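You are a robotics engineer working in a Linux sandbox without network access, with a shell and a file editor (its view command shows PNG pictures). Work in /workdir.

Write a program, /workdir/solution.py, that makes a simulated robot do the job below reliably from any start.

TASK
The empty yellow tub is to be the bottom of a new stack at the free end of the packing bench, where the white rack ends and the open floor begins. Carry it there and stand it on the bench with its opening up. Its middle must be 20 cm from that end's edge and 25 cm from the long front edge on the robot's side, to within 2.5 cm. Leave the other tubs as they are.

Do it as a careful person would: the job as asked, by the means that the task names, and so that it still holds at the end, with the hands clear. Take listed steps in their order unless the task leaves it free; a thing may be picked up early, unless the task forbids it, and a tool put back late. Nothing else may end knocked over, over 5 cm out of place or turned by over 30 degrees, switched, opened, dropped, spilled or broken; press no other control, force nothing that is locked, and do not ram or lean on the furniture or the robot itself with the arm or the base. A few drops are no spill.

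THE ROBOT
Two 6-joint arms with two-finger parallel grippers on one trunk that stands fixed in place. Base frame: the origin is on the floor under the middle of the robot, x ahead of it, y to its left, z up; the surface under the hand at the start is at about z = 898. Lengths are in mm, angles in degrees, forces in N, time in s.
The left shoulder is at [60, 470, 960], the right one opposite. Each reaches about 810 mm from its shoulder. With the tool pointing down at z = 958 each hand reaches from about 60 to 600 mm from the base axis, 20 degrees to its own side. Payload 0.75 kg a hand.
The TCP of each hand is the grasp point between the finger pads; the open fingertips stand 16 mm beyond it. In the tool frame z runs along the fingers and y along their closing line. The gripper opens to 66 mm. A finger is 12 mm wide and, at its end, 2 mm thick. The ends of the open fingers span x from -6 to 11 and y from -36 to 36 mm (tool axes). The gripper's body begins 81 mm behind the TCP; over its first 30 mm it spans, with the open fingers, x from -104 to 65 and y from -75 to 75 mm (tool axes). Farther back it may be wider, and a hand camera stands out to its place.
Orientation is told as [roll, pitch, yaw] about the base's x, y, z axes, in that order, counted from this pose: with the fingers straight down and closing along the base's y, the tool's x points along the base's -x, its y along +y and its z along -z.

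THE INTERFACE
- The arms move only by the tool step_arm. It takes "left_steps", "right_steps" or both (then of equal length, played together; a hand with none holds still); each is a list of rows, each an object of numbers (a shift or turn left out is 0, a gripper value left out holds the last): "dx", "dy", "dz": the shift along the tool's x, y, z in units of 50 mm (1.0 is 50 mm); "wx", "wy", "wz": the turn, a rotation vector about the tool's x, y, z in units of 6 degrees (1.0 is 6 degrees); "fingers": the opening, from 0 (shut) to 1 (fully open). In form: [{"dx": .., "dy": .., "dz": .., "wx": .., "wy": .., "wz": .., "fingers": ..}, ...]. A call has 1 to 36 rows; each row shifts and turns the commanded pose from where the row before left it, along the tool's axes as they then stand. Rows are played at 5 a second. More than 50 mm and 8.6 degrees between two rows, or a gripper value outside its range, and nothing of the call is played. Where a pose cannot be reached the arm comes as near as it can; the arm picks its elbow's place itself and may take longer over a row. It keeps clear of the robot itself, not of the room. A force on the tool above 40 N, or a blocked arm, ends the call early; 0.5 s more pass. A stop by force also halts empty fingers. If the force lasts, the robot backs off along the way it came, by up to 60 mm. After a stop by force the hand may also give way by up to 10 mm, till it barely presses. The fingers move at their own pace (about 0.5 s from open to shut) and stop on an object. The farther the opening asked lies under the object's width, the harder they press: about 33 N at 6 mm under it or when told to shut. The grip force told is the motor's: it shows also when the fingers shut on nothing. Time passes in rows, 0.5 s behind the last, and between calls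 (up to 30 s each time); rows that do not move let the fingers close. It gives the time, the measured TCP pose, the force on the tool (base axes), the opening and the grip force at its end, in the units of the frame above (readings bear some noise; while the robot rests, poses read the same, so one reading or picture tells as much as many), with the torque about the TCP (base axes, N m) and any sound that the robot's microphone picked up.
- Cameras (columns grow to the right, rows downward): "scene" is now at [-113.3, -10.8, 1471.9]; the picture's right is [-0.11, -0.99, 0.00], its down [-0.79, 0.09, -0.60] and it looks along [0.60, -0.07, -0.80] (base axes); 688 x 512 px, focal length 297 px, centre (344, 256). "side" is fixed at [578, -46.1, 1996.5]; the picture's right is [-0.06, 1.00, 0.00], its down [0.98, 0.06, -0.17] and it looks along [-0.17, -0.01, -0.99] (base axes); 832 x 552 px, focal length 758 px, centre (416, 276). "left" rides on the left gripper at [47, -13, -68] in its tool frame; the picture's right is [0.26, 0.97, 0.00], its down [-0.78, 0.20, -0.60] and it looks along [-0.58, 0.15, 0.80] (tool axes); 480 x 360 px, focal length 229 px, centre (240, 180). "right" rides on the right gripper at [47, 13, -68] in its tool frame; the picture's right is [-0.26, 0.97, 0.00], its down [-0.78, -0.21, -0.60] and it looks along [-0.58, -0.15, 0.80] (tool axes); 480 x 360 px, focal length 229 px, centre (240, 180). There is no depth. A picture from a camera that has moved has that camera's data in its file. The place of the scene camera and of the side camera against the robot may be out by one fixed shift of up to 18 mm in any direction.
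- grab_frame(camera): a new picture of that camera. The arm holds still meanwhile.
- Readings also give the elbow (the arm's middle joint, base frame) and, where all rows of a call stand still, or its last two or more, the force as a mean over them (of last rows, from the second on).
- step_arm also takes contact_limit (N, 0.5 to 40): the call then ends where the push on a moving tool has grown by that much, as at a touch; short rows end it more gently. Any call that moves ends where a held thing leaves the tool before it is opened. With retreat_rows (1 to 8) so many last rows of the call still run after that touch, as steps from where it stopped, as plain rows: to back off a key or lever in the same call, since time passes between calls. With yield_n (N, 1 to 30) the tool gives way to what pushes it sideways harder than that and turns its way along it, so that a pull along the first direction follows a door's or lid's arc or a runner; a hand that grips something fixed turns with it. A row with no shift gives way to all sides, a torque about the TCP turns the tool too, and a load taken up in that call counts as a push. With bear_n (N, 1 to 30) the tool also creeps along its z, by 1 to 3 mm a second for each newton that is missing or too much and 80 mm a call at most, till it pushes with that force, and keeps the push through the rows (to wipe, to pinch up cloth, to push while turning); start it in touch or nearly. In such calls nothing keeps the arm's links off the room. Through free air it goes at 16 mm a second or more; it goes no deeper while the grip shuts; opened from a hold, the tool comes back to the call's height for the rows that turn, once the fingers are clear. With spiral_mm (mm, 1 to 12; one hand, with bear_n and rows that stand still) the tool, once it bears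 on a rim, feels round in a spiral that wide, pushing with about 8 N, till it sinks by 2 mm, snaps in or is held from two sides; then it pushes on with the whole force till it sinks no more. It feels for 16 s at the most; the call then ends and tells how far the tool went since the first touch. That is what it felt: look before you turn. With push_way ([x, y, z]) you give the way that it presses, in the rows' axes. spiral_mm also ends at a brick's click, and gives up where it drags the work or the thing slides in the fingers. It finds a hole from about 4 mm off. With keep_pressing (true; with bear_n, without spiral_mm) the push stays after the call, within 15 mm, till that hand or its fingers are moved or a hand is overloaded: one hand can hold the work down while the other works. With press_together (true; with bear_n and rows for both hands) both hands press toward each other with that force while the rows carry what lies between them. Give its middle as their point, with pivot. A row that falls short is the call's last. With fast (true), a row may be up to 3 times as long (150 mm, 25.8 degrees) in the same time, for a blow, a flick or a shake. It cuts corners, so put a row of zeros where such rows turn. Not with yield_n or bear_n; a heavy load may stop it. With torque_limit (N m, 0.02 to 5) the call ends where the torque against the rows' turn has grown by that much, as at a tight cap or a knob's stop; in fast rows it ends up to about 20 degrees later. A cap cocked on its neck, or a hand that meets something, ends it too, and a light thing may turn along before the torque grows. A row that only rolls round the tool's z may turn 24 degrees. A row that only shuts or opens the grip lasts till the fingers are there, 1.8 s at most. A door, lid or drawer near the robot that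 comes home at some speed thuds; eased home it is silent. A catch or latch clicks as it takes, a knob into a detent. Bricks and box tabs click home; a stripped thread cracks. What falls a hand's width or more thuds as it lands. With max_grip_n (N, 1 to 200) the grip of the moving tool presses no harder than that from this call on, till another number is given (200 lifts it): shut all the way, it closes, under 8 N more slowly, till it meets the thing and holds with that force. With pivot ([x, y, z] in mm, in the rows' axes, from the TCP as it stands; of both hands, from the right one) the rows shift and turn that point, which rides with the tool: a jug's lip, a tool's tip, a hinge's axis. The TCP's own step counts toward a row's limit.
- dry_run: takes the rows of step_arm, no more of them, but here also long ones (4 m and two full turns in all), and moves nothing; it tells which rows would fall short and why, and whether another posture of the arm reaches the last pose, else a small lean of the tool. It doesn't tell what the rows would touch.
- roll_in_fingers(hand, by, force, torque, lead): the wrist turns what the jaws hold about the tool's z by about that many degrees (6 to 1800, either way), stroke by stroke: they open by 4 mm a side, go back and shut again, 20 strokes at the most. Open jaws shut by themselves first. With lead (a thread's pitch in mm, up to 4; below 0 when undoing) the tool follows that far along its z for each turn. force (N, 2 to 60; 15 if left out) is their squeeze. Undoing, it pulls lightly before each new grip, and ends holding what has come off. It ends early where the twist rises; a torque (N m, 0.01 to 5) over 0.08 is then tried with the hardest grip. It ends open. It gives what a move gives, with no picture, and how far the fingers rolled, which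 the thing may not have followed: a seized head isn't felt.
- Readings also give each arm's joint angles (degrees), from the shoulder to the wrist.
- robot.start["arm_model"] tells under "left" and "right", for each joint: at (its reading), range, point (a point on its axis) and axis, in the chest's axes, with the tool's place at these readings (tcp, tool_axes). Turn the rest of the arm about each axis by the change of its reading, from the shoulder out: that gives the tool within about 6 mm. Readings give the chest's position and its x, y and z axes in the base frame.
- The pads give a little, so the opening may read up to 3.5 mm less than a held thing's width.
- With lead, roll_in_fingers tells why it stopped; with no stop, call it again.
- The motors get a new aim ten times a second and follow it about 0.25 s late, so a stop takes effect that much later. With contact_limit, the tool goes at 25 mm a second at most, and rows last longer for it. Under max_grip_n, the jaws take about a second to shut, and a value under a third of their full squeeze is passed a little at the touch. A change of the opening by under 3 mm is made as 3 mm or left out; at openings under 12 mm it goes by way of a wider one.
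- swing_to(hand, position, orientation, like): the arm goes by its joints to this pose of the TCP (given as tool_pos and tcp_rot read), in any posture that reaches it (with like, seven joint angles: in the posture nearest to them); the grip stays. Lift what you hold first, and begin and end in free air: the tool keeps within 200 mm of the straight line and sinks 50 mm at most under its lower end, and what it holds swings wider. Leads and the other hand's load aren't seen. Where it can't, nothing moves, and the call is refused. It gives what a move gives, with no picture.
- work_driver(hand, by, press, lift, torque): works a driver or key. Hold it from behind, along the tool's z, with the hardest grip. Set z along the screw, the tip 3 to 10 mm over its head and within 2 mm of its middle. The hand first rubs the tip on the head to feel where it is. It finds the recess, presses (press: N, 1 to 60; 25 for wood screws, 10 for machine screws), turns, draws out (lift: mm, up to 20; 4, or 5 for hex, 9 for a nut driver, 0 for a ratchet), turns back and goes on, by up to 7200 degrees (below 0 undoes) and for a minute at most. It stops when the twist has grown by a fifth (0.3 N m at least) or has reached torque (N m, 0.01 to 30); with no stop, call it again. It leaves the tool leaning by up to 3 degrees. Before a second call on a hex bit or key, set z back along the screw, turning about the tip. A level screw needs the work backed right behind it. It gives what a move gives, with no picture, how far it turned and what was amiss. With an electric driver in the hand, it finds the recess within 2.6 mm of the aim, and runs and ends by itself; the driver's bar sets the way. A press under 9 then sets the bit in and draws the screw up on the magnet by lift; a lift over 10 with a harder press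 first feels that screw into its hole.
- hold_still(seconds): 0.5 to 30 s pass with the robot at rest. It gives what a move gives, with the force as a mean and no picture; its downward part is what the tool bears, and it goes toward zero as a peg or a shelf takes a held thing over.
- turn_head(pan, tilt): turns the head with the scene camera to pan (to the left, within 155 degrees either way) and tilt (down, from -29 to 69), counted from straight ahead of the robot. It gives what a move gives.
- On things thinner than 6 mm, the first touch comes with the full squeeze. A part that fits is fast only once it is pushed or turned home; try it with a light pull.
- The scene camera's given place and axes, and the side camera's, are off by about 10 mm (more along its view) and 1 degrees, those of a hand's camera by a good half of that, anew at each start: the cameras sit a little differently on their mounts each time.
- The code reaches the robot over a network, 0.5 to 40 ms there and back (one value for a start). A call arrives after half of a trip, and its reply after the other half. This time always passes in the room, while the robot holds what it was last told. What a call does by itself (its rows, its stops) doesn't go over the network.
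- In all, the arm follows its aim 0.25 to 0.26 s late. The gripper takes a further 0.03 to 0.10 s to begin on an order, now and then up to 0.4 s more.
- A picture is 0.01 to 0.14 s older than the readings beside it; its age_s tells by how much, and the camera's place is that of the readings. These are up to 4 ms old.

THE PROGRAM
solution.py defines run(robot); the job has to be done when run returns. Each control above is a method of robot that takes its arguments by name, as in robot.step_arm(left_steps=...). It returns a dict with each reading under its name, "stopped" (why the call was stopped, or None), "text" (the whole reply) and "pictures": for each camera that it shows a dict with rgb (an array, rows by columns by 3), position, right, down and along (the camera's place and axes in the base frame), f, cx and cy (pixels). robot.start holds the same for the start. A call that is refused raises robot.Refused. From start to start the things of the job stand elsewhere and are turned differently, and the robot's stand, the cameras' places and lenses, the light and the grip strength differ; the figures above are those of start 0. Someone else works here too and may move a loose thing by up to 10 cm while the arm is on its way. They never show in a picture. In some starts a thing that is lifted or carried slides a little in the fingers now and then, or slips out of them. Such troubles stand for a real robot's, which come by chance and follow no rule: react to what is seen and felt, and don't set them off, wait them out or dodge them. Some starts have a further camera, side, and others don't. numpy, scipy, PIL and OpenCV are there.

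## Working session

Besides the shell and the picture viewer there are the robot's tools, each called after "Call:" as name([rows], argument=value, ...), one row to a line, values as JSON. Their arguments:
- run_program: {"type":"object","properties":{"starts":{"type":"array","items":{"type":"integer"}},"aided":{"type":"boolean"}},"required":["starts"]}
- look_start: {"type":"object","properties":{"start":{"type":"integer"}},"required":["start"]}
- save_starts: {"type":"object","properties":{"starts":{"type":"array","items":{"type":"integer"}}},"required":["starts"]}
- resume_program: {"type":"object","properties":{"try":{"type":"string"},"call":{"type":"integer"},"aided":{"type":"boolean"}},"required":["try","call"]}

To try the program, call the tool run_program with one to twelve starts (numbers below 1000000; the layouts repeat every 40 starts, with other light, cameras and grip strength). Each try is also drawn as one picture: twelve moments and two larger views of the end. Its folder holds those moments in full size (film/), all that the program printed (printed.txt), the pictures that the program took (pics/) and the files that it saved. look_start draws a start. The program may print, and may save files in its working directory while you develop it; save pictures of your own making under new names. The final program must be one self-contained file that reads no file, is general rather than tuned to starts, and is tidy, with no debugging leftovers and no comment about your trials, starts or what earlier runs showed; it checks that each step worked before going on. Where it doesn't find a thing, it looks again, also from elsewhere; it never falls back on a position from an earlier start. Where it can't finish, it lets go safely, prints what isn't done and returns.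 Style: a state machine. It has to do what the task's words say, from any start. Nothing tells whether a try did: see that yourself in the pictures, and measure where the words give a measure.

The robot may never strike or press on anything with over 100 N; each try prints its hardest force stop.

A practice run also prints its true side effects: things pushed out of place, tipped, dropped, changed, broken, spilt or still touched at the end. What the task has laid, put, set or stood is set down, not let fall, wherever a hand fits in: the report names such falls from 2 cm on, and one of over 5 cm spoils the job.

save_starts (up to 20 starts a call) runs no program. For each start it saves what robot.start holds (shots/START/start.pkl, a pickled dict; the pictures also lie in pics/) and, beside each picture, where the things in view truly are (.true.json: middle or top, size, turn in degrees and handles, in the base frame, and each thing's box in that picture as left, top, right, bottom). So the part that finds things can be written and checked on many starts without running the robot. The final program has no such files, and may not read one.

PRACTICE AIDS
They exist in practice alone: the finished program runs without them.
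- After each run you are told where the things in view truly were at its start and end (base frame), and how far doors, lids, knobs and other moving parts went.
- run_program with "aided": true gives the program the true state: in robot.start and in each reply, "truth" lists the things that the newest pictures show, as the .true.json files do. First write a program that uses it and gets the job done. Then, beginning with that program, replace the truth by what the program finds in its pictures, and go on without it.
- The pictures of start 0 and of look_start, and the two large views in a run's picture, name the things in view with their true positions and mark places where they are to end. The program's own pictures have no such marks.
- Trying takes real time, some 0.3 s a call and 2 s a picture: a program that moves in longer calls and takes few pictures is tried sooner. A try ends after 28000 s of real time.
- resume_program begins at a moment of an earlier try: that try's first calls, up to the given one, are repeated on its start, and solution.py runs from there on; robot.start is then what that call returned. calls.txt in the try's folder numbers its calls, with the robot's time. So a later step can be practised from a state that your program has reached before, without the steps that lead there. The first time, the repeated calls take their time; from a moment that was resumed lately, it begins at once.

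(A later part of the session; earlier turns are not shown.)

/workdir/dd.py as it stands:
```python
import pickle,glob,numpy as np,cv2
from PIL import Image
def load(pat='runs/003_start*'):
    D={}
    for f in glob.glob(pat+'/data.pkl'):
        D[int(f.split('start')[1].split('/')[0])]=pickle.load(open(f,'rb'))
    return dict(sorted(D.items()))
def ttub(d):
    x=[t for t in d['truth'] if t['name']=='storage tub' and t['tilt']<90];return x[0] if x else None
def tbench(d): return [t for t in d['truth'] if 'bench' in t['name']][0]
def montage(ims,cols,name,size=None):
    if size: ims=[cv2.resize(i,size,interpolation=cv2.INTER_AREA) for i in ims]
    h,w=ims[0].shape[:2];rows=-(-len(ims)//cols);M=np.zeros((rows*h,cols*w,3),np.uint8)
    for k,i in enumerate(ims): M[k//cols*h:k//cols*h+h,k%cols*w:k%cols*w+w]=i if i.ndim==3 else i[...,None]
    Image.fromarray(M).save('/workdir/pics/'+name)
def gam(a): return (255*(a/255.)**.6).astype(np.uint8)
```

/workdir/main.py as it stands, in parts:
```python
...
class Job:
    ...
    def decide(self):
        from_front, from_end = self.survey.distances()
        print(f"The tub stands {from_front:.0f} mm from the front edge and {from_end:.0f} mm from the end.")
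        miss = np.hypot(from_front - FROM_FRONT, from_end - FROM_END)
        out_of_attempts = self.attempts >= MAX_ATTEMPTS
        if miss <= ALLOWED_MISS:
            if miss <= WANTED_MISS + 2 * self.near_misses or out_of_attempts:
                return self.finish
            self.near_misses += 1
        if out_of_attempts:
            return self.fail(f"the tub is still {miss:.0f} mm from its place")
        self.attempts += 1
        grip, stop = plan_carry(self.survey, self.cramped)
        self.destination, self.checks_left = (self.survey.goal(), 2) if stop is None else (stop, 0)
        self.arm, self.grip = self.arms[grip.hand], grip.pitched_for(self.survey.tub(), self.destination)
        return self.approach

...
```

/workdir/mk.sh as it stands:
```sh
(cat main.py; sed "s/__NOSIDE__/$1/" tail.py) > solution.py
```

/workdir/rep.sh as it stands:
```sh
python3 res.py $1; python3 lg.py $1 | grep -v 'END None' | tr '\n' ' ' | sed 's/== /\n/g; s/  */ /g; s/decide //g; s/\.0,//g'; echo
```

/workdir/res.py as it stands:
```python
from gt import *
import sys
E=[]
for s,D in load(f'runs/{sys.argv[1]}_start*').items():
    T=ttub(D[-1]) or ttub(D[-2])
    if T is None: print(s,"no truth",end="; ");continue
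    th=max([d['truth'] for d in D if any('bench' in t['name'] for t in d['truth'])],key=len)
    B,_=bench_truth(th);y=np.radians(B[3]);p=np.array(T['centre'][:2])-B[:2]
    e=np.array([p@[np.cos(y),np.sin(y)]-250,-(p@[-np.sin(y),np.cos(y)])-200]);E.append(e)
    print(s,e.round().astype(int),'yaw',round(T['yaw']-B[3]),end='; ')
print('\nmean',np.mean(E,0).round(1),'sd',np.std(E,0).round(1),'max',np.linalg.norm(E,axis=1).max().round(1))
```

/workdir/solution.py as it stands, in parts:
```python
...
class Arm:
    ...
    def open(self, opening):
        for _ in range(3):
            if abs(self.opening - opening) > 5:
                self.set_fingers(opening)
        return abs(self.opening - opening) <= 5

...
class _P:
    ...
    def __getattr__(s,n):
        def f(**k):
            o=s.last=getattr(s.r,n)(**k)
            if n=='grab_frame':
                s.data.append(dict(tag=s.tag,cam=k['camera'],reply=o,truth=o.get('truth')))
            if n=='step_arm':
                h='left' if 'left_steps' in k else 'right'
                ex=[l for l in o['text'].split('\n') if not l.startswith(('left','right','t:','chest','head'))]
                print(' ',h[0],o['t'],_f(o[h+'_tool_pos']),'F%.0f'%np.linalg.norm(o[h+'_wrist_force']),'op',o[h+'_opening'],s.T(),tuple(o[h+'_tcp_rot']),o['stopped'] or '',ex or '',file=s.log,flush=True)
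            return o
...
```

Call:
run_program(starts=[124,46,44,168,50,45,40,133,57,56], aided=true)

```text
start 124: the program ran to its end; ended at 132 s after 112 calls; force stops 0; side effects: none; picture: runs/021_start124/film.png
truly, at the start (base frame, mm): storage tub middle [529.0, -388.0, 961.0], turned 0.0 degrees; packing bench top [564.0, -615.0, 895.0], turned -90.0 degrees; storage tub middle [461.0, -751.0, 961.0], turned -97.0 degrees; storage tub middle [443.0, -1167.0, 961.0], turned 89.0 degrees
truly, at the end (base frame, mm): storage tub middle [546.0, 76.0, 961.0], turned 0.0 degrees; packing bench top [564.0, -615.0, 895.0], turned -90.0 degrees; storage tub middle [461.0, -751.0, 961.0], turned -97.0 degrees

start 46: the program ran to its end; ended at 105 s after 92 calls; force stops 0; side effects: none; picture: runs/021_start46/film.png
truly, at the start (base frame, mm): storage tub middle [472.0, -410.0, 964.0], turned -7.0 degrees; packing bench top [490.0, -627.0, 894.0], turned -97.0 degrees
truly, at the end (base frame, mm): storage tub middle [559.0, 60.0, 964.0], turned -7.0 degrees; packing bench top [490.0, -627.0, 894.0], turned -97.0 degrees; storage tub middle [372.0, -751.0, 964.0], turned -104.0 degrees

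start 44: the program ran to its end; ended at 101 s after 86 calls; force stops 0; side effects: none; picture: runs/021_start44/film.png
truly, at the start (base frame, mm): storage tub middle [529.0, -389.0, 961.0], turned 0.0 degrees; packing bench top [563.0, -615.0, 895.0], turned -90.0 degrees
truly, at the end (base frame, mm): storage tub middle [543.0, 83.0, 961.0], turned -2.0 degrees; packing bench top [563.0, -615.0, 895.0], turned -90.0 degrees; storage tub middle [461.0, -751.0, 961.0], turned -97.0 degrees

start 168: the program ran to its end; ended at 164 s after 137 calls; force stops 0; side effects: none; picture: runs/021_start168/film.png
truly, at the start (base frame, mm): storage tub middle [494.0, -369.0, 960.0], turned 1.0 degrees; packing bench top [563.0, -574.0, 892.0], turned -89.0 degrees
truly, at the end (base frame, mm): storage tub middle [537.0, 114.0, 960.0], turned 0.0 degrees; packing bench top [563.0, -574.0, 892.0], turned -89.0 degrees; storage tub middle [462.0, -712.0, 960.0], turned -96.0 degrees

start 50: the program ran to its end; ended at 131 s after 110 calls; force stops 0; side effects: none; picture: runs/021_start50/film.png
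truly, at the start (base frame, mm): storage tub middle [570.0, -379.0, 975.0], turned 4.0 degrees; packing bench top [606.0, -555.0, 906.0], turned -86.0 degrees; storage tub middle [513.0, -698.0, 975.0], turned -93.0 degrees; storage tub middle [523.0, -1114.0, 975.0], turned 93.0 degrees
truly, at the end (base frame, mm): storage tub middle [547.0, 133.0, 975.0], turned 3.0 degrees; packing bench top [606.0, -555.0, 906.0], turned -86.0 degrees; storage tub middle [513.0, -698.0, 975.0], turned -93.0 degrees

start 45: the program ran to its end; ended at 105 s after 87 calls; force stops 0; side effects: none; picture: runs/021_start45/film.png
truly, at the start (base frame, mm): storage tub middle [498.0, -286.0, 976.0], turned -3.0 degrees; packing bench top [513.0, -573.0, 910.0], turned -93.0 degrees; storage tub middle [403.0, -704.0, 976.0], turned -100.0 degrees; storage tub middle [641.0, -737.0, 976.0], turned 83.0 degrees; storage tub middle [364.0, -1119.0, 976.0], turned 86.0 degrees
truly, at the end (base frame, mm): storage tub middle [534.0, 120.0, 976.0], turned -2.0 degrees; packing bench top [513.0, -573.0, 910.0], turned -93.0 degrees; storage tub middle [403.0, -704.0, 976.0], turned -100.0 degrees

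start 40: the program ran to its end; ended at 125 s after 106 calls; force stops 0; side effects: none; picture: runs/021_start40/film.png
truly, at the start (base frame, mm): storage tub middle [488.0, -253.0, 965.0], turned 2.0 degrees; packing bench top [555.0, -528.0, 898.0], turned -88.0 degrees; storage tub middle [457.0, -667.0, 965.0], turned -95.0 degrees; storage tub middle [452.0, -1084.0, 965.0], turned 91.0 degrees; storage tub middle [696.0, -680.0, 965.0], turned 88.0 degrees
truly, at the end (base frame, mm): storage tub middle [516.0, 164.0, 965.0], turned 0.0 degrees; packing bench top [555.0, -528.0, 898.0], turned -88.0 degrees; storage tub middle [457.0, -667.0, 965.0], turned -95.0 degrees

start 133: the program ran to its end; ended at 135 s after 112 calls; force stops 0; side effects: none; picture: runs/021_start133/film.png
truly, at the start (base frame, mm): storage tub middle [434.0, -311.0, 961.0], turned -6.0 degrees; packing bench top [475.0, -666.0, 894.0], turned -96.0 degrees
truly, at the end (base frame, mm): storage tub middle [529.0, 22.0, 961.0], turned -7.0 degrees; packing bench top [475.0, -666.0, 894.0], turned -96.0 degrees; storage tub middle [359.0, -792.0, 961.0], turned -102.0 degrees

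start 57: the program ran to its end; ended at 143 s after 122 calls; force stops 0; side effects: none; picture: runs/021_start57/film.png
truly, at the start (base frame, mm): storage tub middle [609.0, -298.0, 973.0], turned -1.0 degrees; packing bench top [594.0, -570.0, 904.0], turned -91.0 degrees; storage tub middle [489.0, -705.0, 973.0], turned -98.0 degrees; storage tub middle [465.0, -1121.0, 973.0], turned 88.0 degrees
truly, at the end (base frame, mm): storage tub middle [588.0, 119.0, 973.0], turned -1.0 degrees; packing bench top [594.0, -570.0, 904.0], turned -91.0 degrees; storage tub middle [489.0, -705.0, 973.0], turned -98.0 degrees

start 56: the program ran to its end; ended at 146 s after 122 calls; force stops 0; side effects: none; picture: runs/021_start56/film.png
truly, at the start (base frame, mm): storage tub middle [474.0, -199.0, 967.0], turned -4.0 degrees; packing bench top [497.0, -578.0, 900.0], turned -94.0 degrees; storage tub middle [385.0, -707.0, 967.0], turned -101.0 degrees; storage tub middle [621.0, -744.0, 967.0], turned 82.0 degrees; storage tub middle [338.0, -1121.0, 967.0], turned 85.0 degrees
truly, at the end (base frame, mm): storage tub middle [531.0, 111.0, 967.0], turned -3.0 degrees; packing bench top [497.0, -578.0, 900.0], turned -94.0 degrees; storage tub middle [385.0, -707.0, 967.0], turned -101.0 degrees
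```

```bash
cd /workdir && sh rep.sh 021
```

```text
40 [-5 -3] yaw -2; 44 [-7 -9] yaw -2; 45 [-3 -4] yaw 1; 46 [-2 -1] yaw 0; 50 [ 0 -1] yaw -1; 56 [-4  0] yaw 1; 57 [-6  1] yaw 0; 124 [-7 -2] yaw 0; 133 [-2 -1] yaw -2; 168 [-4  1] yaw -1; 
mean [-4.  -1.8] sd [2.1 2.7] max 10.8

021_start124 [229.0 665.8] (right, , 24 [-3 382 0], 565) qsc97 si94 92 84 91 sc97 sc93 ^ sc97 si85 pinch[ 1 -1 0] op3.0 h23-35 tilt5 op3.0 dz1 rel[0 0] F35 [224.0 286.3] (left, , 28 [26 86 1], 555) q92 88 87 sc90 sc89 ^ CHECK sc91 sc97 si89 pinch[ 4 -6 1] op2.3 h21-34 tilt4 op2.3 dz4 rel[-1 3] F32 [246.6 191.1] (left, , 20 [3 -9 0], 555) q92 89 89 sc96 sc89 ^ CHECK sc90 sc97 si90 pinch[ 1 -8 1] op2.3 h31-31 tilt2 op2.6 dz0 rel[0 0] F30 [246.7 199.2] 
021_start133 [183.4 541.4] (right, FAR, 20 [19 62 0], 559) qsc91 80 71 68 sc63 sc52 ^ sc94 pinch[ 8 -8 4] op2.6 h28-36 tilt2 op4.9 dz0 rel[0 0] F32 [249.6 507.6] (right, , 24 [31 306 1], 564) q87 80 88 sc92 sc84 ^ CHECK sc85 ^ CHECK sc83 sc96 pinch[ 0 -2 0] op2.9 h19-22 tilt7 op4.3 dz5 rel[ 0 -2] F38 [247.2 209.6] (left, , 24 [4 9 -0], 563) q82 88 88 sc96 sc89 ^ CHECK sc90 sc96 pinch[ 1 -6 1] op3.8 h25-25 tilt2 op3.8 dz2 rel[0 1] F30 [245.9 201.7] 
021_start168 [196.2 687.3] (right, FAR, 20 [7 65 0], 555) qsc98 si90 89 89 84 sc86 sc71 ^ sc98 si89 pinch[ 0 3 -1] op5.5 h31-38 tilt2 op5.3 dz0 rel[0 0] F29 [204.4 622.4] (right, , 20 [-6 314 -0], 555) q95 91 77 sc98 sc94 ^ sc98 si90 pinch[-1 3 0] op5.1 h32-38 tilt2 op4.8 dz2 rel[ 0 -1] F28 [200.4 310.6] (left, , 15 [49 111 -1], 564) q92 82 79 sc96 sc88 ^ sc98 si90 pinch[ 1 -14 0] op4.6 h9-31 tilt6 op9.0 dz0 rel[-1 0] F29 [240.6 214.2] (left, , 10 [9 14 -0], 561) q89 87 86 sc98 sc88 ^ CHECK sc93 sc97 si90 pinch[ 1 -6 0] op4.4 h25-31 tilt4 op6.9 dz0 rel[0 0] F29 [245.5 202.0] 
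021_start40 [204.2 620.3] (right, FAR, 32 [5 65 -0], 573) qsc90 si86 87 88 88 sc50 sc62 ^ sc91 si89 pinch[ 1 -4 0] op3.8 h35-39 tilt3 op3.8 dz3 rel[0 2] F31 [205.0 549.9] (right, , 24 [40 181 -0], 560) q90 90 90 sc85 sc79 ^ sc93 si87 pinch[ 0 -3 0] op3.4 h30-41 tilt2 op3.4 dz0 rel[0 0] F32 [251.5 366.9] (left, , 28 [-6 167 1], 555) q87 89 82 sc87 sc86 ^ CHECK sc85 sc94 si86 pinch[ 0 -2 0] op4.1 h16-33 tilt4 op4.1 dz1 rel[ 0 -1] F26 [244.2 195.9] 
021_start44 [232.7 675.6] (right, , 24 [-9 402 0], 560) qsc98 si90 92 01 sc98 si90 F32 [168.9 659.0] (right, , 24 [55 389 -0], 557) q92 66 80 sc98 sc95 ^ sc98 si91 pinch[ 1 -9 0] op3.4 h27-41 tilt5 op3.2 dz1 rel[0 0] F35 [217.8 266.2] (left, , 15 [32 66 -1], 563) q93 88 88 sc95 sc90 ^ CHECK sc89 sc98 si90 pinch[ 0 -2 0] op2.9 h19-33 tilt3 op2.9 dz4 rel[-1 1] F32 [246.6 195.9] 
021_start45 [235.3 612.0] (right, FAR, 32 [5 65 -0], 570) qsc97 si91 73 40 30 sc94 si89 F24 [235.0 542.2] (right, , 28 [25 227 -0], 554) q75 86 87 sc95 sc87 ^ sc96 si92 pinch[-1 -2 0] op3.8 h30-39 tilt1 op3.8 dz0 rel[0 0] F29 [246.8 313.7] (left, , 28 [8 113 1], 553) q89 79 75 sc94 sc88 ^ CHECK sc88 sc96 si89 pinch[3 3 1] op2.9 h20-36 tilt3 op2.9 dz3 rel[-1 2] F30 [249.7 198.5] 
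021_start46 [219.9 678.9] (right, , 20 [35 429 -0], 554) qsc95 si90 88 43 52 17 sc98 si89 F28 [263.6 650.0] (right, , 20 [-12 409 -0], 556) q90 89 89 sc97 sc95 ^ sc95 si89 pinch[-1 -4 0] op4.9 h31-47 tilt3 op4.6 dz0 rel[0 0] F28 [200.7 250.9] (left, , 24 [55 44 -0], 558) q88 88 84 sc95 sc88 ^ CHECK sc89 sc98 si88 pinch[ 1 -2 1] op2.9 h30-31 tilt2 op2.9 dz0 rel[0 0] F27 [248.1 200.8] 
021_start50 [238.0 714.8] (right, FAR, 28 [-2 65 -0], 557) qsc97 si91 92 88 81 sc73 sc72 ^ sc97 si92 pinch[ 1 -2 0] op4.6 h33-36 tilt1 op4.6 dz0 rel[0 0] F29 [239.5 649.4] (right, , 24 [-59 320 -0], 560) q93 79 87 sc97 sc96 ^ sc97 si92 pinch[ 0 -2 0] op3.2 h28-35 tilt2 op3.2 dz0 rel[ 0 -1] F33 [198.4 325.9] (left, , 20 [44 129 1], 557) q95 85 84 sc95 sc93 ^ CHECK sc90 sc97 si93 pinch[2 2 1] op2.6 h13-32 tilt4 op2.6 dz2 rel[0 0] F30 [246.8 200.7] 
021_start56 [213.2 514.4] (right, , 24 [28 224 -0], 561) qsc95 si90 91 86 83 sc93 sc91 ^ sc94 si87 pinch[ 0 -4 0] op3.0 h28-38 tilt3 op3.0 dz1 rel[0 0] F31 [219.1 288.2] (left, , 15 [37 86 -1], 550) q91 13 sc96 si89 F24 [256.5 330.7] (right, , 28 [-28 49 -1], 554) q92 80 80 sc90 sc93 ^ sc95 si88 pinch[-1 -4 0] op3.2 h30-32 tilt2 op3.2 dz0 rel[0 0] F28 [223.2 282.9] (left, , 15 [33 81 -0], 552) q95 88 86 sc96 sc89 ^ CHECK sc87 sc97 si93 pinch[-1 6 0] op2.7 h13-28 tilt4 op4.3 dz2 rel[0 1] F29 [248.3 201.4] 
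021_start57 [276.3 623.2] (right, , 28 [-91 316 0], 557) qsc98 si86 88 12 sc98 si90 F21 [225.4 586.0] (right, , 28 [-40 278 0], 557) q91 85 88 sc98 sc93 ^ sc98 si93 pinch[0 5 0] op4.0 h29-35 tilt2 op4.0 dz0 rel[ 0 -1] F30 [180.4 312.1] (left, , 28 [71 111 1], 552) q95 87 87 sc92 sc91 ^ CHECK sc77 ^ CHECK sc79 sc98 si92 pinch[ 1 -9 0] op4.8 h20-41 tilt5 op3.4 dz8 rel[4 0] F28 [238.5 200.6] (left, , 24 [12 0 0], 565) q96 82 84 sc96 sc90 ^ CHECK sc89 sc98 si92 pinch[ 0 -11 0] op4.2 h34-35 tilt1 op4.2 dz0 rel[0 0] F29 [245.5 200.1] 
```

```bash
cd /workdir && sed -i 's/grip, stop = plan_carry(self.survey, self.cramped)/grip, stop = plan_carry(self.survey, self.cramped and self.attempts <= MAX_ATTEMPTS \/ 2)/' main.py && sh mk.sh False; sed -n 12,20p runs/020_start124/calls.txt; grep -n -B1 -A3 'q0\.0' runs/009_start46/log.txt runs/010_start44/log.txt | cut -c1-170; sed -n 10,20p runs/009_start46/calls.txt
```

```text
12 15.0 s grab_frame
13 17.7 s step_arm
14 18.7 s step_arm
15 18.7 s grab_frame
16 19.7 s step_arm
17 21.9 s step_arm
18 21.9 s grab_frame
19 22.4 s grab_frame
20 24.5 s step_arm
runs/009_start46/log.txt-15-  r 17.6 [426 -529 1078] F14 op 66.1 [397 -460 964 -7 0]  
runs/009_start46/log.txt:16:  fit right [470 -421 895 -8 325 217 137] [-2.2 1.7 0.7] q0.04 m0.08 [397 -460 964 -7 0]
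runs/009_start46/log.txt-17-clear_view 
runs/009_start46/log.txt-18-  r 18.6 [427 -530 1102] F14 op 66.1 [397 -460 964 -7 0]  
runs/009_start46/log.txt-19-  r 20.5 [256 -561 1148] F11 op 66.1 [397 -460 964 -7 0]  
10 16.6 s step_arm
11 17.6 s step_arm
12 17.6 s grab_frame
13 18.6 s step_arm
14 20.5 s step_arm
15 20.5 s grab_frame
16 23.1 s step_arm
17 23.1 s grab_frame
18 25.6 s step_arm
19 26.5 s step_arm
20 26.5 s grab_frame
```

Call:
resume_program(try="020_start124", call=17, aided=true)

```text
start 124: the program ran to its end; ended at 158 s after 116 calls; force stops 0; side effects: none; picture: runs/022_start124/film.png
truly, at the start (base frame, mm): storage tub middle [529.0, -388.0, 961.0], turned 0.0 degrees; packing bench top [564.0, -615.0, 895.0], turned -90.0 degrees; storage tub middle [461.0, -751.0, 961.0], turned -97.0 degrees; storage tub middle [443.0, -1167.0, 961.0], turned 89.0 degrees
truly, at the end (base frame, mm): storage tub middle [541.0, 85.0, 961.0], turned -1.0 degrees; packing bench top [564.0, -615.0, 895.0], turned -90.0 degrees; storage tub middle [461.0, -751.0, 961.0], turned -97.0 degrees
```

Call:
resume_program(try="009_start46", call=14, aided=true)

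```text
start 46: the program ran to its end; ended at 153 s after 115 calls; force stops 0; side effects: none; picture: runs/023_start46/film.png
truly, at the start (base frame, mm): storage tub middle [472.0, -410.0, 964.0], turned -7.0 degrees; packing bench top [490.0, -627.0, 894.0], turned -97.0 degrees
truly, at the end (base frame, mm): storage tub middle [560.0, 60.0, 964.0], turned -6.0 degrees; packing bench top [490.0, -627.0, 894.0], turned -97.0 degrees; storage tub middle [372.0, -751.0, 964.0], turned -104.0 degrees
```

```bash
cd /workdir && sh rep.sh 022; sh rep.sh 023; head -70 runs/022_start124/log.txt
```

```text
124 [-12 -11] yaw -1; 
mean [-12.4 -10.5] sd [0. 0.] max 16.3

022_start124 [246.1 765.8] (right, , 28 [-21 479 -0], 553) qsc96 86 72 87 sc97 F17 [247.5 766.3] (right, FAR, 15 [0 65 -0], 551) q90 74 86 sc83 sc79 ^ sc97 pinch[ 0 -5 -1] op3.3 h28-32 tilt4 op3.0 dz0 rel[0 0] F27 [250.2 700.2] (right, , 24 [-26 410 0], 561) q87 77 81 sc98 sc94 ^ sc97 pinch[ 5 2 -2] op2.3 h23-41 tilt5 op2.6 dz1 rel[0 0] F36 [215.5 287.1] (left, , 24 [35 87 -2], 556) q93 78 80 sc92 sc92 ^ CHECK sc90 sc97 pinch[2 1 0] op2.3 h24-32 tilt4 op2.3 dz4 rel[-3 2] F31 [245.1 196.0] 
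46 [-1 -1] yaw 1; 
mean [-1.4 -1. ] sd [0. 0.] max 1.7

023_start46 [151.8 731.9] (right, , 20 [116 480 0], 555) qsc97 90 79 87 sc97 F12 [152.1 731.2] (right, FAR, 10 [20 62 0], 509) q89 91 89 sc92 sc83 ^ sc98 pinch[ 1 -4 1] op5.2 h33-39 tilt0 op4.9 dz0 rel[0 0] F26 [166.8 668.9] (right, , 20 [92 424 -1], 560) q89 89 90 sc98 sc93 ^ sc97 pinch[ 0 -4 0] op4.1 h30-36 tilt2 op3.8 dz0 rel[ 0 -1] F29 [205.6 249.7] (left, , 24 [51 43 -1], 558) q90 85 83 sc97 sc90 ^ CHECK sc90 sc97 pinch[1 0 1] op2.9 h30-31 tilt3 op2.9 dz0 rel[0 0] F29 [251.9 202.4] 
begin 
clear_view 
measure_bench 
measure_tub 
  fit scene [545 -481 888 0 318 217 132] [-0.8 -0.7 0.0] q0.96 m1.83 [546 -479 961 0 0]
decide [246.1 765.8]
approach 
  r 28.8 [344 -528 1135] F9 op 66.0 [546 -479 961 0 0] (13.9, -23.4, -5.4)  
  fit right [547 -479 879 0 319 215 131] [2.1 -2.4 0.5] q0.86 m1.63 [546 -479 961 0 0]
line_up ('right', '', 28.0, '[-21 479 -0]', 553)
  r 31.5 [498 -593 1048] F17 op 66.0  (12.3, -24.5, -6.2)  
  fit right [547 -469 880 0 319 215 131] [1.8 -2.1 -1.2] q0.72 m1.34 
  r 32.6 [501 -585 1048] F12 op 66.0 [546 -479 961 0 0] (12.2, -24.2, -5.9)  
  r 33.5 [500 -584 1050] F12 op 66.0 [546 -479 961 0 0] (12.3, -23.9, -6.0)  
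  fit right [547 -470 879 0 319 215 131] [2.0 -2.0 -1.2] q0.87 m1.58 [546 -479 961 0 0]
check_room 
clear_view 
  r 34.6 [501 -584 1079] F11 op 66.0 [546 -479 961 0 0] (12.4, -23.7, -5.9)  
  r 36.8 [254 -560 1160] F15 op 66.0 [546 -479 961 0 0] (0.3, -0.1, 0.0)  
measure_tub 
  fit scene [540 -476 889 0 316 215 130] [-0.6 -0.5 0.0] q0.97 m1.85 [546 -479 961 0 0]
decide [247.5 766.3]
approach 
  r 39.3 [369 -429 1130] F15 op 66.0 [546 -479 961 0 0] (-13.6, -14.0, 4.0)  
  fit right [553 -490 889 0 320 215 131] [2.1 1.5 1.3] q0.90 m1.73 [546 -479 961 0 0]
line_up ('right', 'FAR', 15.0, '[0 65 -0]', 551)
  r 42.0 [536 -376 1067] F23 op 66.0 [546 -479 961 0 0] (-16.2, -15.5, 3.3)  
  fit right [553 -486 890 0 320 216 131] [2.1 2.3 0.8] q0.74 m1.49 [546 -479 961 0 0]
  r 43.1 [534 -367 1067] F9 op 66.0 [546 -479 961 0 0] (-16.2, -15.6, 3.4)  
  fit right [552 -485 891 0 320 216 131] [2.5 1.9 0.9] q0.86 m1.58 [546 -479 961 0 0]
check_room 
  fit scene [547 -479 896 1 321 215 131] [-0.0 -0.0 -0.0] q0.83 m1.52 [546 -479 961 0 0]
straddle 
  r 44.5 [534 -367 1067] F2 op 58.1 [546 -479 961 0 0] (-16.2, -15.6, 3.4)  
  r 46.6 [545 -380 1020] F9 op 58.1 [546 -479 961 0 0] (-15.9, -16.2, 3.5)  
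  r 47.8 [545 -380 1020] F6 op 28.1 [546 -479 961 0 0] (-15.9, -16.2, 3.3)  
  r 49.3 [553 -388 992] F8 op 28.1 [546 -479 961 0 0] (-15.9, -16.2, 3.2)  
pinch 
  r 50.4 [553 -388 991] F8 op 2.3 [546 -484 961 0 0] (-15.9, -16.2, 3.3)  
  r 51.4 [554 -388 990] F20 op 3.3 [546 -484 961 -1 0] (-13.7, -16.1, 4.1)  
  fit scene [547 -484 896 0 321 215 131] [0.0 0.0 0.0] q0.79 m1.46 [546 -484 961 -1 0]
lift 
  r 53.2 [551 -389 1010] F18 op 2.3 [544 -482 976 -1 3] (-12.5, -14.7, 2.0)  
  r 54.4 [553 -388 1029] F22 op 2.3 [547 -481 995 0 4] (-12.4, -15.1, 2.0)  
carry 
  r 55.3 [552 -379 1028] F18 op 2.3 [546 -472 993 0 4] (-12.2, -15.2, 2.2)  
  r 56.4 [552 -363 1024] F25 op 2.3 [546 -456 989 0 4] (-12.1, -15.3, 2.3)  
  r 57.8 [555 -333 1025] F27 op 2.3 [549 -427 990 0 4] (-12.2, -15.3, 2.3)  
  r 58.9 [554 -318 1025] F27 op 2.3 [548 -412 991 0 3] (-12.3, -15.3, 2.3)  
set_down 
  r 60.4 [557 -317 1006] F7 op 2.3 [550 -411 971 0 4] (-12.1, -16.0, 2.1)  
  r 61.6 [556 -318 998] F13 op 2.3 [549 -412 965 0 3] (-12.6, -15.9, 2.6)  
  r 62.7 [556 -318 991] F23 op 3.0 [548 -414 961 0 0] (-13.4, -15.8, 3.9)  
  r 63.8 [555 -318 990] F27 op 3.3 [547 -414 961 0 0] (-13.3, -16.3, 4.1)  
  r 65.0 [555 -318 990] F27 op 3.3 [547 -414 961 0 0] (-13.3, -16.9, 4.3)  
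  r 65.9 [554 -318 990] F4 op 3.0 [546 -414 961 0 0] (-13.5, -16.6, 4.3)  
release 
  r 67.0 [552 -319 988] F9 op 45.5 [546 -414 961 0 0] (-12.3, -16.0, 2.4)  
withdraw 
  r 69.4 [524 -296 1073] F11 op 45.5 [546 -414 961 0 0] (-13.2, -13.9, 2.4)  
  r 70.5 [520 -296 1096] F13 op 45.5 [546 -414 961 0 0] (-13.0, -14.3, 2.3)  
clear_view 
  r 73.2 [252 -563 1167] F12 op 45.5 [546 -414 961 0 0] (-0.2, 0.1, -0.1)  
  r 74.4 [251 -563 1167] F5 op 65.7 [546 -414 961 0 0] (0.0, 0.4, -0.1)  
measure_tub 
  fit scene [546 -415 885 -0 320 212 129] [-0.8 -0.5 0.0] q0.97 m1.85 [546 -414 961 0 0]
decide [250.2 700.2]
approach 
  r 76.8 [351 -463 1132] F13 op 65.7 [546 -414 961 0 0] (13.5, -22.7, -5.9)  
  fit right [551 -418 881 -0 322 215 130] [2.6 -1.3 0.4] q0.87 m1.65 [546 -414 961 0 0]
```

View /workdir/runs/022_start124/film.png

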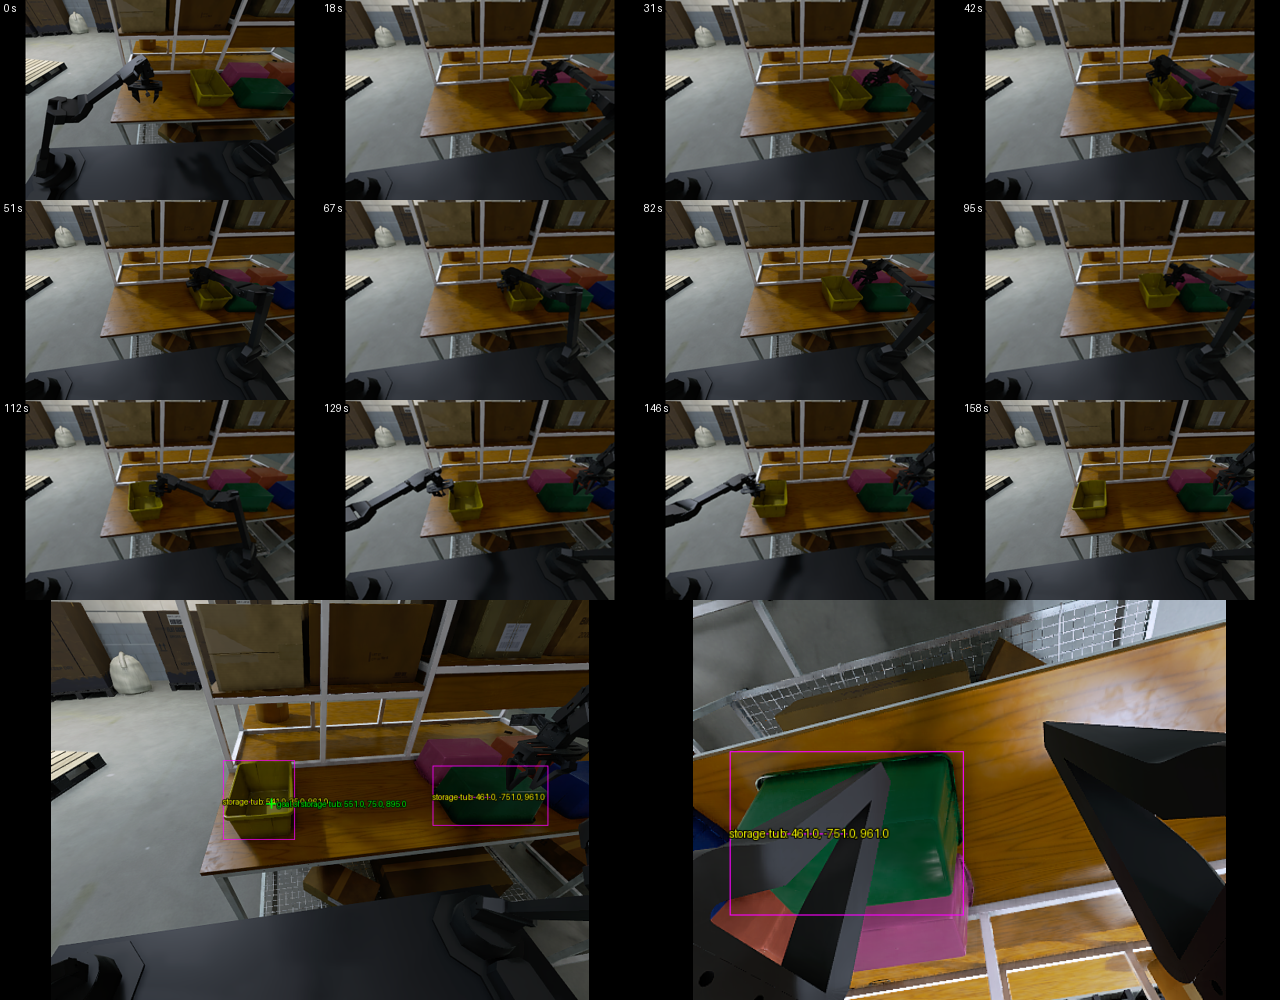

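```bash
cd /workdir && tail -32 runs/022_start124/log.txt; cat gt.py
```

```text
  l 135.6 [509 88 983] F23 op 28.1 [513 -6 961 2 0] (-14.5, -21.8, 8.6)  
pinch 
  l 136.7 [510 88 982] F5 op 2.3 [514 -6 964 2 2] (-14.5, -21.9, 8.4)  
  l 137.7 [510 87 984] F26 op 2.3 [515 -5 962 2 0] (-11.8, -22.4, 8.0)  
  fit scene [519 6 894 3 320 214 131] [-0.0 -0.0 -0.0] q0.92 m1.76 [515 -5 962 2 0]
lift 
  l 139.5 [511 89 1013] F31 op 2.3 [514 -3 988 2 2] (-10.3, -22.4, 6.8)  
carry 
  l 140.4 [515 95 1012] F7 op 2.3 [519 4 987 2 2] (-10.0, -22.2, 6.5)  
  l 141.6 [523 108 1011] F13 op 2.3 [525 17 985 1 3] (-9.3, -21.4, 5.7)  
  l 142.9 [533 137 1013] F18 op 2.3 [534 46 986 0 4] (-8.8, -21.0, 4.4)  
  l 144.2 [547 174 1020] F31 op 2.3 [545 83 993 -1 4] (-8.9, -20.5, 3.2)  
set_down 
  l 145.8 [545 175 996] F26 op 2.3 [543 83 969 -1 4] (-9.2, -20.6, 3.2)  
  l 146.9 [546 174 994] F25 op 2.3 [544 82 968 -1 3] (-9.5, -21.0, 3.3)  
  l 148.1 [547 174 991] F25 op 2.3 [545 82 966 -2 2] (-9.9, -21.3, 3.7)  
  l 149.2 [547 175 989] F23 op 2.3 [545 82 964 -2 2] (-10.3, -21.6, 4.2)  
  l 150.1 [546 175 990] F10 op 2.3 [544 83 965 -2 2] (-10.1, -21.2, 4.2)  
check_place 
  fit scene [551 96 894 -2 320 214 131] [-0.0 0.0 0.0] q0.90 m1.71 [544 83 965 -2 2]
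release 
  l 151.4 [546 175 990] F9 op 45.5 [541 85 961 -1 0] (-9.9, -21.2, 4.0)  
withdraw 
  l 153.5 [507 191 1083] F11 op 45.5 [541 85 961 -1 0] (-9.7, -21.0, 4.1)  
clear_view 
  l 156.6 [248 563 1163] F10 op 45.5 [541 85 961 -1 0] (-1.1, 0.5, -0.2)  
  l 157.8 [248 564 1163] F10 op 65.7 [541 85 961 -1 0] (-1.0, 0.7, -0.1)  
measure_tub 
  fit scene [541 98 884 -2 320 209 129] [-0.0 -0.5 -0.0] q0.97 m1.87 [541 85 961 -1 0]
decide [245.1 196.0]
finish 
END None
from dd import *
REF=np.array([[-102.8,-135.5],[-122.3,-552.1],[135.6,-156.8]])
def bench_truth(things):
    b=[t for t in things if 'bench' in t['name']][0];top=np.array(b['top'][:2]);y=np.radians(b['yaw']+90)
    num=den=0
    for t in things:
        if t.get('tilt',0)>170:
            p=np.array([[np.cos(y),np.sin(y)],[-np.sin(y),np.cos(y)]])@(np.array(t['centre'][:2])-top)
            r=REF[np.argmin(np.linalg.norm(REF-p,axis=1))]
            if np.linalg.norm(r-p)<8: num+=r[0]*p[1]-r[1]*p[0];den+=r@r
    d=num/den if den else 0;y+=d
    u,v=np.array([np.cos(y),np.sin(y)]),np.array([-np.sin(y),np.cos(y)])
    return np.array([*(top-260*u+889.5*v),b['top'][2],np.degrees(y)]),np.degrees(d)
```

```bash
cd /workdir && cat > inj.py <<'E'
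s=open('solution.py').read()
a="            o=s.last=getattr(s.r,n)(**k)\n"
assert a in s
s=s.replace(a,"""            if n=='step_arm' and s.tag=='carry':
                s.__dict__['nc']=s.__dict__.get('nc',0)+1
                if s.nc in (4,12):
                    kk=list(k)[0];k[kk]=k[kk][:2]+[{'fingers':.5},{'dx':0.},{'fingers':0.}]+k[kk][2:];print('INJECT',file=s.log)
"""+a)
open('solution.py','w').write(s)
E
sh mk.sh False; python3 inj.py
```

```text
(no output)
```

Call:
run_program(starts=[80,83,88,90,97,85,91,94], aided=true)

```text
start 80: the program ran to its end; ended at 172 s after 145 calls; force stops 0; side effects: none; picture: runs/024_start80/film.png
truly, at the start (base frame, mm): storage tub middle [488.0, -254.0, 965.0], turned 2.0 degrees; packing bench top [555.0, -528.0, 898.0], turned -88.0 degrees; storage tub middle [457.0, -667.0, 965.0], turned -95.0 degrees; storage tub middle [452.0, -1084.0, 965.0], turned 91.0 degrees; storage tub middle [696.0, -681.0, 965.0], turned 88.0 degrees
truly, at the end (base frame, mm): storage tub middle [516.0, 161.0, 965.0], turned 2.0 degrees; packing bench top [555.0, -528.0, 898.0], turned -88.0 degrees; storage tub middle [457.0, -667.0, 965.0], turned -95.0 degrees

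start 83: the program ran to its end; ended at 161 s after 135 calls; force stops 0; side effects: none; picture: runs/024_start83/film.png
truly, at the start (base frame, mm): storage tub middle [527.0, -220.0, 966.0], turned -5.0 degrees; packing bench top [536.0, -603.0, 897.0], turned -95.0 degrees
truly, at the end (base frame, mm): storage tub middle [584.0, 84.0, 966.0], turned -7.0 degrees; packing bench top [536.0, -603.0, 897.0], turned -95.0 degrees; storage tub middle [421.0, -730.0, 966.0], turned -102.0 degrees

start 88: the program ran to its end; ended at 246 s after 211 calls; force stops 0; side effects: none; picture: runs/024_start88/film.png
truly, at the start (base frame, mm): storage tub middle [494.0, -369.0, 960.0], turned 1.0 degrees; packing bench top [563.0, -574.0, 892.0], turned -89.0 degrees
truly, at the end (base frame, mm): storage tub middle [536.0, 114.0, 960.0], turned 0.0 degrees; packing bench top [563.0, -574.0, 892.0], turned -89.0 degrees; storage tub middle [462.0, -712.0, 960.0], turned -96.0 degrees

start 90: the program ran to its end; ended at 175 s after 150 calls; force stops 0; side effects: none; picture: runs/024_start90/film.png
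truly, at the start (base frame, mm): storage tub middle [570.0, -379.0, 975.0], turned 4.0 degrees; packing bench top [606.0, -555.0, 906.0], turned -86.0 degrees; storage tub middle [513.0, -698.0, 975.0], turned -93.0 degrees
truly, at the end (base frame, mm): storage tub middle [541.0, 135.0, 975.0], turned 3.0 degrees; packing bench top [606.0, -555.0, 906.0], turned -86.0 degrees; storage tub middle [513.0, -698.0, 975.0], turned -93.0 degrees

start 97: the program ran to its end; ended at 161 s after 134 calls; force stops 0; side effects: none; picture: runs/024_start97/film.png
truly, at the start (base frame, mm): storage tub middle [609.0, -298.0, 973.0], turned -1.0 degrees; packing bench top [594.0, -570.0, 904.0], turned -91.0 degrees; storage tub middle [489.0, -705.0, 973.0], turned -98.0 degrees
truly, at the end (base frame, mm): storage tub middle [584.0, 123.0, 973.0], turned -2.0 degrees; packing bench top [594.0, -570.0, 904.0], turned -91.0 degrees; storage tub middle [489.0, -705.0, 973.0], turned -98.0 degrees

start 85: the program ran to its end; ended at 163 s after 140 calls; force stops 0; side effects: none; picture: runs/024_start85/film.png
truly, at the start (base frame, mm): storage tub middle [498.0, -286.0, 976.0], turned -3.0 degrees; packing bench top [513.0, -573.0, 910.0], turned -93.0 degrees; storage tub middle [403.0, -704.0, 976.0], turned -100.0 degrees; storage tub middle [641.0, -737.0, 976.0], turned 83.0 degrees; storage tub middle [364.0, -1119.0, 976.0], turned 86.0 degrees
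truly, at the end (base frame, mm): storage tub middle [529.0, 118.0, 976.0], turned -5.0 degrees; packing bench top [513.0, -573.0, 910.0], turned -93.0 degrees; storage tub middle [403.0, -704.0, 976.0], turned -100.0 degrees

start 91: the program ran to its end; ended at 173 s after 145 calls; force stops 0; side effects: none; picture: runs/024_start91/film.png
truly, at the start (base frame, mm): storage tub middle [512.0, -233.0, 971.0], turned -2.0 degrees; packing bench top [513.0, -621.0, 905.0], turned -92.0 degrees; storage tub middle [407.0, -754.0, 971.0], turned -98.0 degrees; storage tub middle [645.0, -782.0, 971.0], turned 84.0 degrees; storage tub middle [377.0, -1170.0, 971.0], turned 87.0 degrees
truly, at the end (base frame, mm): storage tub middle [519.0, 70.0, 971.0], turned -2.0 degrees; packing bench top [513.0, -621.0, 905.0], turned -92.0 degrees; storage tub middle [407.0, -754.0, 971.0], turned -98.0 degrees

start 94: the program ran to its end; ended at 163 s after 135 calls; force stops 0; side effects: none; picture: runs/024_start94/film.png
truly, at the start (base frame, mm): storage tub middle [585.0, -147.0, 975.0], turned -4.0 degrees; packing bench top [548.0, -532.0, 908.0], turned -94.0 degrees
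truly, at the end (base frame, mm): storage tub middle [587.0, 155.0, 975.0], turned -5.0 degrees; packing bench top [548.0, -532.0, 908.0], turned -94.0 degrees; storage tub middle [436.0, -661.0, 975.0], turned -101.0 degrees
```

```bash
cd /workdir && python3 res.py 024; for f in runs/024_*/log.txt; do echo $f; grep -B1 -A9 INJECT $f | cut -d'(' -f1 | tr '\n' '|' | sed 's/  */ /g; s/|--|/\n/g'; echo; tail -1 $f; done
```

```text
80 [-6  0] yaw 0; 83 [-2  1] yaw -2; 85 [-9 -1] yaw -2; 88 [-5  1] yaw -1; 90 [-6 -3] yaw -1; 91 [ 0 -1] yaw -1; 94 [4 1] yaw -1; 97 [-10  -3] yaw -1; 
mean [-4.3 -0.8] sd [4.3 1.8] max 10.7
runs/024_start80/log.txt
 r 31.9 [490 -299 1034] F19 op 3.2 [488 -202 996 2 2] |INJECT| r 34.9 [494 -231 1038] F18 op 10.8 [497 -124 965 2 0] |set_down | r 36.0 [496 -230 1038] F9 op 10.8 [498 -123 965 2 0] | r 37.1 [497 -229 1038] F23 op 10.8 [499 -122 965 2 0] | r 38.0 [495 -230 1038] F9 op 10.8 [498 -122 966 2 1] |release | r 39.1 [492 -229 1033] F16 op 45.7 [497 -123 965 2 0] |withdraw | r 40.9 [474 -240 1084] F7 op 45.7 [497 -123 965 2 0] 
 l 106.9 [502 129 1022] F29 op 2.9 [500 30 986 2 4] |INJECT| l 109.2 [505 157 1035] F24 op 10.4 [504 49 965 0 0] |set_down | l 110.3 [504 159 1035] F26 op 10.4 [504 51 965 1 0] | l 111.5 [504 159 1035] F23 op 10.4 [504 51 965 1 0] | l 112.4 [503 160 1038] F17 op 10.4 [503 52 968 1 0] |release | l 113.5 [503 158 1039] F18 op 46.4 [502 51 965 1 0] |withdraw | l 115.0 [493 166 1087] F7 op 46.4 [502 51 965 1 0] |
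END None
runs/024_start83/log.txt
 r 33.4 [461 -294 1037] F18 op 3.1 [477 -201 999 -5 1] |INJECT| r 36.3 [476 -225 1042] F18 op 10.8 [490 -124 966 -5 0] |set_down | r 37.5 [478 -224 1042] F10 op 10.9 [491 -123 966 -5 0] | r 38.6 [478 -224 1041] F22 op 10.9 [492 -122 966 -5 0] | r 39.5 [476 -225 1041] F9 op 10.8 [490 -123 967 -5 1] |release | r 40.7 [476 -225 1041] F9 op 45.8 [490 -123 966 -5 0] |withdraw | r 42.4 [452 -238 1088] F9 op 45.8 [490 -123 966 -5 0] 
 l 113.4 [545 133 1038] F17 op 3.3 [544 37 1000 -5 1] |INJECT| l 116.2 [587 175 1042] F26 op 11.2 [579 71 967 -7 0] |set_down | l 117.3 [589 175 1042] F9 op 11.1 [580 71 967 -7 1] | l 118.5 [590 176 1042] F25 op 11.1 [581 71 968 -7 2] | l 119.4 [589 177 1041] F19 op 11.0 [580 72 969 -6 2] |release | l 120.6 [588 177 1040] F12 op 45.9 [581 72 966 -6 0] |withdraw | l 122.5 [555 194 1084] F8 op 45.9 [581 72 966 -6 0] |
END None
runs/024_start85/log.txt
 r 31.6 [492 -329 1045] F17 op 3.1 [497 -236 1007 -3 2] |INJECT| r 34.5 [496 -259 1048] F18 op 10.2 [504 -157 978 -3 1] |set_down | r 35.6 [498 -256 1047] F6 op 10.9 [506 -156 976 -3 0] | r 36.7 [498 -258 1047] F21 op 10.5 [506 -156 977 -3 1] | r 37.7 [497 -260 1047] F10 op 10.2 [505 -157 978 -3 2] |release | r 38.8 [496 -259 1047] F4 op 46.2 [505 -158 976 -3 0] |withdraw | r 40.5 [470 -269 1092] F9 op 46.2 [505 -158 976 -3 0] 
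 l 144.0 [520 104 1031] F18 op 2.4 [506 12 1002 -5 2] |INJECT| l 146.2 [524 119 1032] F14 op 8.5 [508 20 976 -6 0] | l 147.7 [531 149 1054] F12 op 8.2 [514 54 992 -6 4] | l 149.4 [545 215 1071] F28 op 8.2 [532 118 1010 -5 3] |set_down | l 151.1 [542 217 1044] F25 op 8.5 [529 121 982 -4 4] | l 152.3 [543 216 1040] F7 op 8.5 [529 120 980 -4 3] | l 153.4 [543 216 1038] F20 op 8.2 [530 119 979 -5 2] | l 154.5 [544 215 1034] F20 op 8.2 [530 117 977 -5 1] | l 155.4 [542 216 1035] F13 op 8.2 [529 118 977 -5 1] |
END None
runs/024_start88/log.txt
 r 43.3 [523 -354 1029] F17 op 3.4 [534 -258 994 1 2] |INJECT| r 46.3 [507 -285 1038] F18 op 10.5 [515 -182 970 1 1] |set_down | r 47.4 [509 -285 1039] F6 op 10.5 [518 -182 971 1 2] | r 48.5 [507 -285 1030] F10 op 10.5 [515 -182 962 1 1] | r 49.7 [509 -285 1030] F18 op 10.5 [516 -181 963 1 2] | r 50.8 [509 -285 1029] F21 op 10.5 [516 -181 963 1 2] | r 51.8 [506 -286 1029] F7 op 10.5 [514 -181 964 1 3] |release | r 53.3 [506 -286 1029] F7 op 46.4 [514 -182 960 1 0] 
 l 122.7 [497 116 1020] F19 op 2.9 [500 24 983 2 2] |INJECT| l 125.0 [509 143 1027] F29 op 9.9 [513 44 960 1 0] |set_down | l 126.2 [508 144 1027] F28 op 9.9 [513 45 960 2 0] | l 127.3 [508 144 1027] F26 op 10.1 [513 44 960 2 0] | l 128.3 [506 145 1030] F18 op 10.1 [511 47 962 2 1] |release | l 129.4 [507 145 1031] F10 op 46.0 [510 47 960 2 0] |withdraw | l 131.2 [492 158 1091] F9 op 46.0 [510 47 960 2 0] |
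END None
runs/024_start90/log.txt
 r 39.2 [638 -426 1043] F28 op 3.6 [639 -326 1010 3 2] |INJECT| r 42.1 [610 -361 1052] F26 op 10.7 [608 -254 975 3 0] |set_down | r 43.2 [610 -361 1052] F24 op 10.7 [608 -254 975 3 0] | r 44.4 [609 -361 1052] F23 op 10.7 [608 -254 975 3 0] | r 45.5 [609 -361 1052] F21 op 10.7 [608 -254 975 3 0] | r 46.5 [606 -361 1055] F20 op 10.7 [604 -255 976 3 1] |release | r 48.0 [606 -362 1055] F4 op 45.8 [602 -256 975 3 0] |withdraw 
carry |INJECT| l 120.5 [504 108 1034] F24 op 8.8 [502 6 975 1 0] | l 121.8 [508 123 1060] F17 op 9.0 [508 30 986 2 8] | l 123.2 [518 150 1065] F30 op 9.2 [518 60 989 2 10] | l 125.1 [535 219 1071] F19 op 9.7 [535 133 991 2 12] |set_down | l 126.6 [534 220 1050] F26 op 8.4 [535 124 983 3 5] | l 127.8 [535 220 1049] F20 op 8.4 [536 123 982 3 5] | l 128.9 [536 220 1042] F23 op 8.4 [537 121 979 3 3] | l 130.0 [535 220 1038] F23 op 8.4 [537 119 977 3 2] |
END None
runs/024_start91/log.txt
 r 36.4 [501 -284 1046] F18 op 4.6 [511 -186 1004 -1 1] |INJECT| r 39.5 [505 -214 1049] F19 op 10.9 [516 -109 971 -1 0] |set_down | r 40.6 [506 -213 1049] F10 op 10.9 [516 -108 971 -1 0] | r 41.8 [508 -212 1049] F21 op 10.9 [518 -107 971 -1 0] | r 43.0 [507 -215 1049] F25 op 10.9 [518 -108 973 -1 1] | r 43.9 [504 -217 1048] F15 op 10.4 [516 -109 976 -2 3] |release | r 45.0 [502 -214 1044] F14 op 46.4 [516 -111 971 -2 0] |withdraw 
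 l 121.2 [522 144 1039] F13 op 2.6 [520 53 1001 -1 5] |INJECT| l 123.4 [523 161 1044] F26 op 9.6 [514 64 975 -3 2] |set_down | l 124.5 [523 162 1041] F22 op 9.6 [514 63 974 -3 2] | l 125.7 [524 161 1037] F24 op 9.6 [514 62 972 -3 0] | l 126.8 [523 161 1036] F24 op 9.6 [514 62 971 -3 0] | l 128.0 [523 161 1036] F21 op 9.6 [514 62 971 -3 0] | l 128.9 [521 162 1036] F10 op 9.6 [511 63 971 -3 0] |release | l 130.1 [521 162 1036] F9 op 45.6 [511 63 971 -3 0] |
END None
runs/024_start94/log.txt
 r 36.8 [548 -195 1042] F9 op 2.9 [564 -101 1010 -5 1] |INJECT| r 39.7 [518 -132 1044] F25 op 10.8 [538 -32 975 -4 0] |set_down | r 40.8 [519 -131 1044] F9 op 10.8 [538 -31 975 -4 0] | r 42.0 [520 -130 1044] F25 op 10.8 [539 -30 975 -4 0] | r 42.9 [518 -132 1045] F16 op 10.8 [537 -31 975 -4 0] |release | r 44.0 [517 -132 1044] F13 op 45.8 [537 -31 975 -4 0] |withdraw | r 46.0 [482 -143 1098] F8 op 45.8 [537 -31 975 -4 0] 
 l 109.9 [545 180 1038] F5 op 3.5 [538 76 1007 -5 1] |INJECT| l 112.8 [580 242 1040] F22 op 10.8 [571 132 976 -4 0] |set_down | l 113.9 [581 242 1040] F5 op 10.8 [572 131 976 -4 0] | l 115.0 [582 241 1039] F22 op 10.9 [573 130 975 -4 0] | l 116.0 [581 241 1039] F10 op 10.8 [572 131 975 -4 0] |release | l 118.0 [581 241 1039] F1 op 45.8 [572 131 975 -4 0] |withdraw | l 119.7 [557 255 1086] F8 op 45.8 [572 131 975 -4 0] |
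END None
runs/024_start97/log.txt
 r 30.3 [598 -342 1041] F21 op 4.1 [596 -247 996 -1 2] |INJECT| r 33.3 [575 -275 1048] F7 op 10.6 [575 -175 974 -2 1] |set_down | r 34.4 [576 -274 1045] F25 op 10.6 [576 -173 973 -2 0] | r 35.5 [576 -274 1045] F25 op 10.6 [575 -173 973 -2 0] | r 36.5 [573 -275 1045] F11 op 10.6 [573 -174 973 -2 0] |release | r 37.6 [573 -274 1046] F9 op 46.5 [573 -174 973 -2 0] |withdraw | r 39.5 [542 -288 1114] F9 op 46.5 [573 -174 973 -2 0] 
 l 112.3 [515 97 1042] F25 op 3.5 [523 2 1003 -1 1] |INJECT| l 114.4 [524 109 1040] F27 op 10.1 [530 6 973 -1 0] |set_down | l 115.6 [525 109 1040] F1 op 10.1 [530 6 973 -1 0] | l 116.7 [525 109 1040] F22 op 10.1 [530 6 973 -1 0] | l 117.6 [523 110 1040] F12 op 10.1 [529 8 973 0 0] |release | l 118.8 [523 110 1040] F15 op 46.0 [529 8 973 0 0] |withdraw | l 120.7 [491 127 1100] F9 op 46.0 [529 8 973 0 0] |
END None
```

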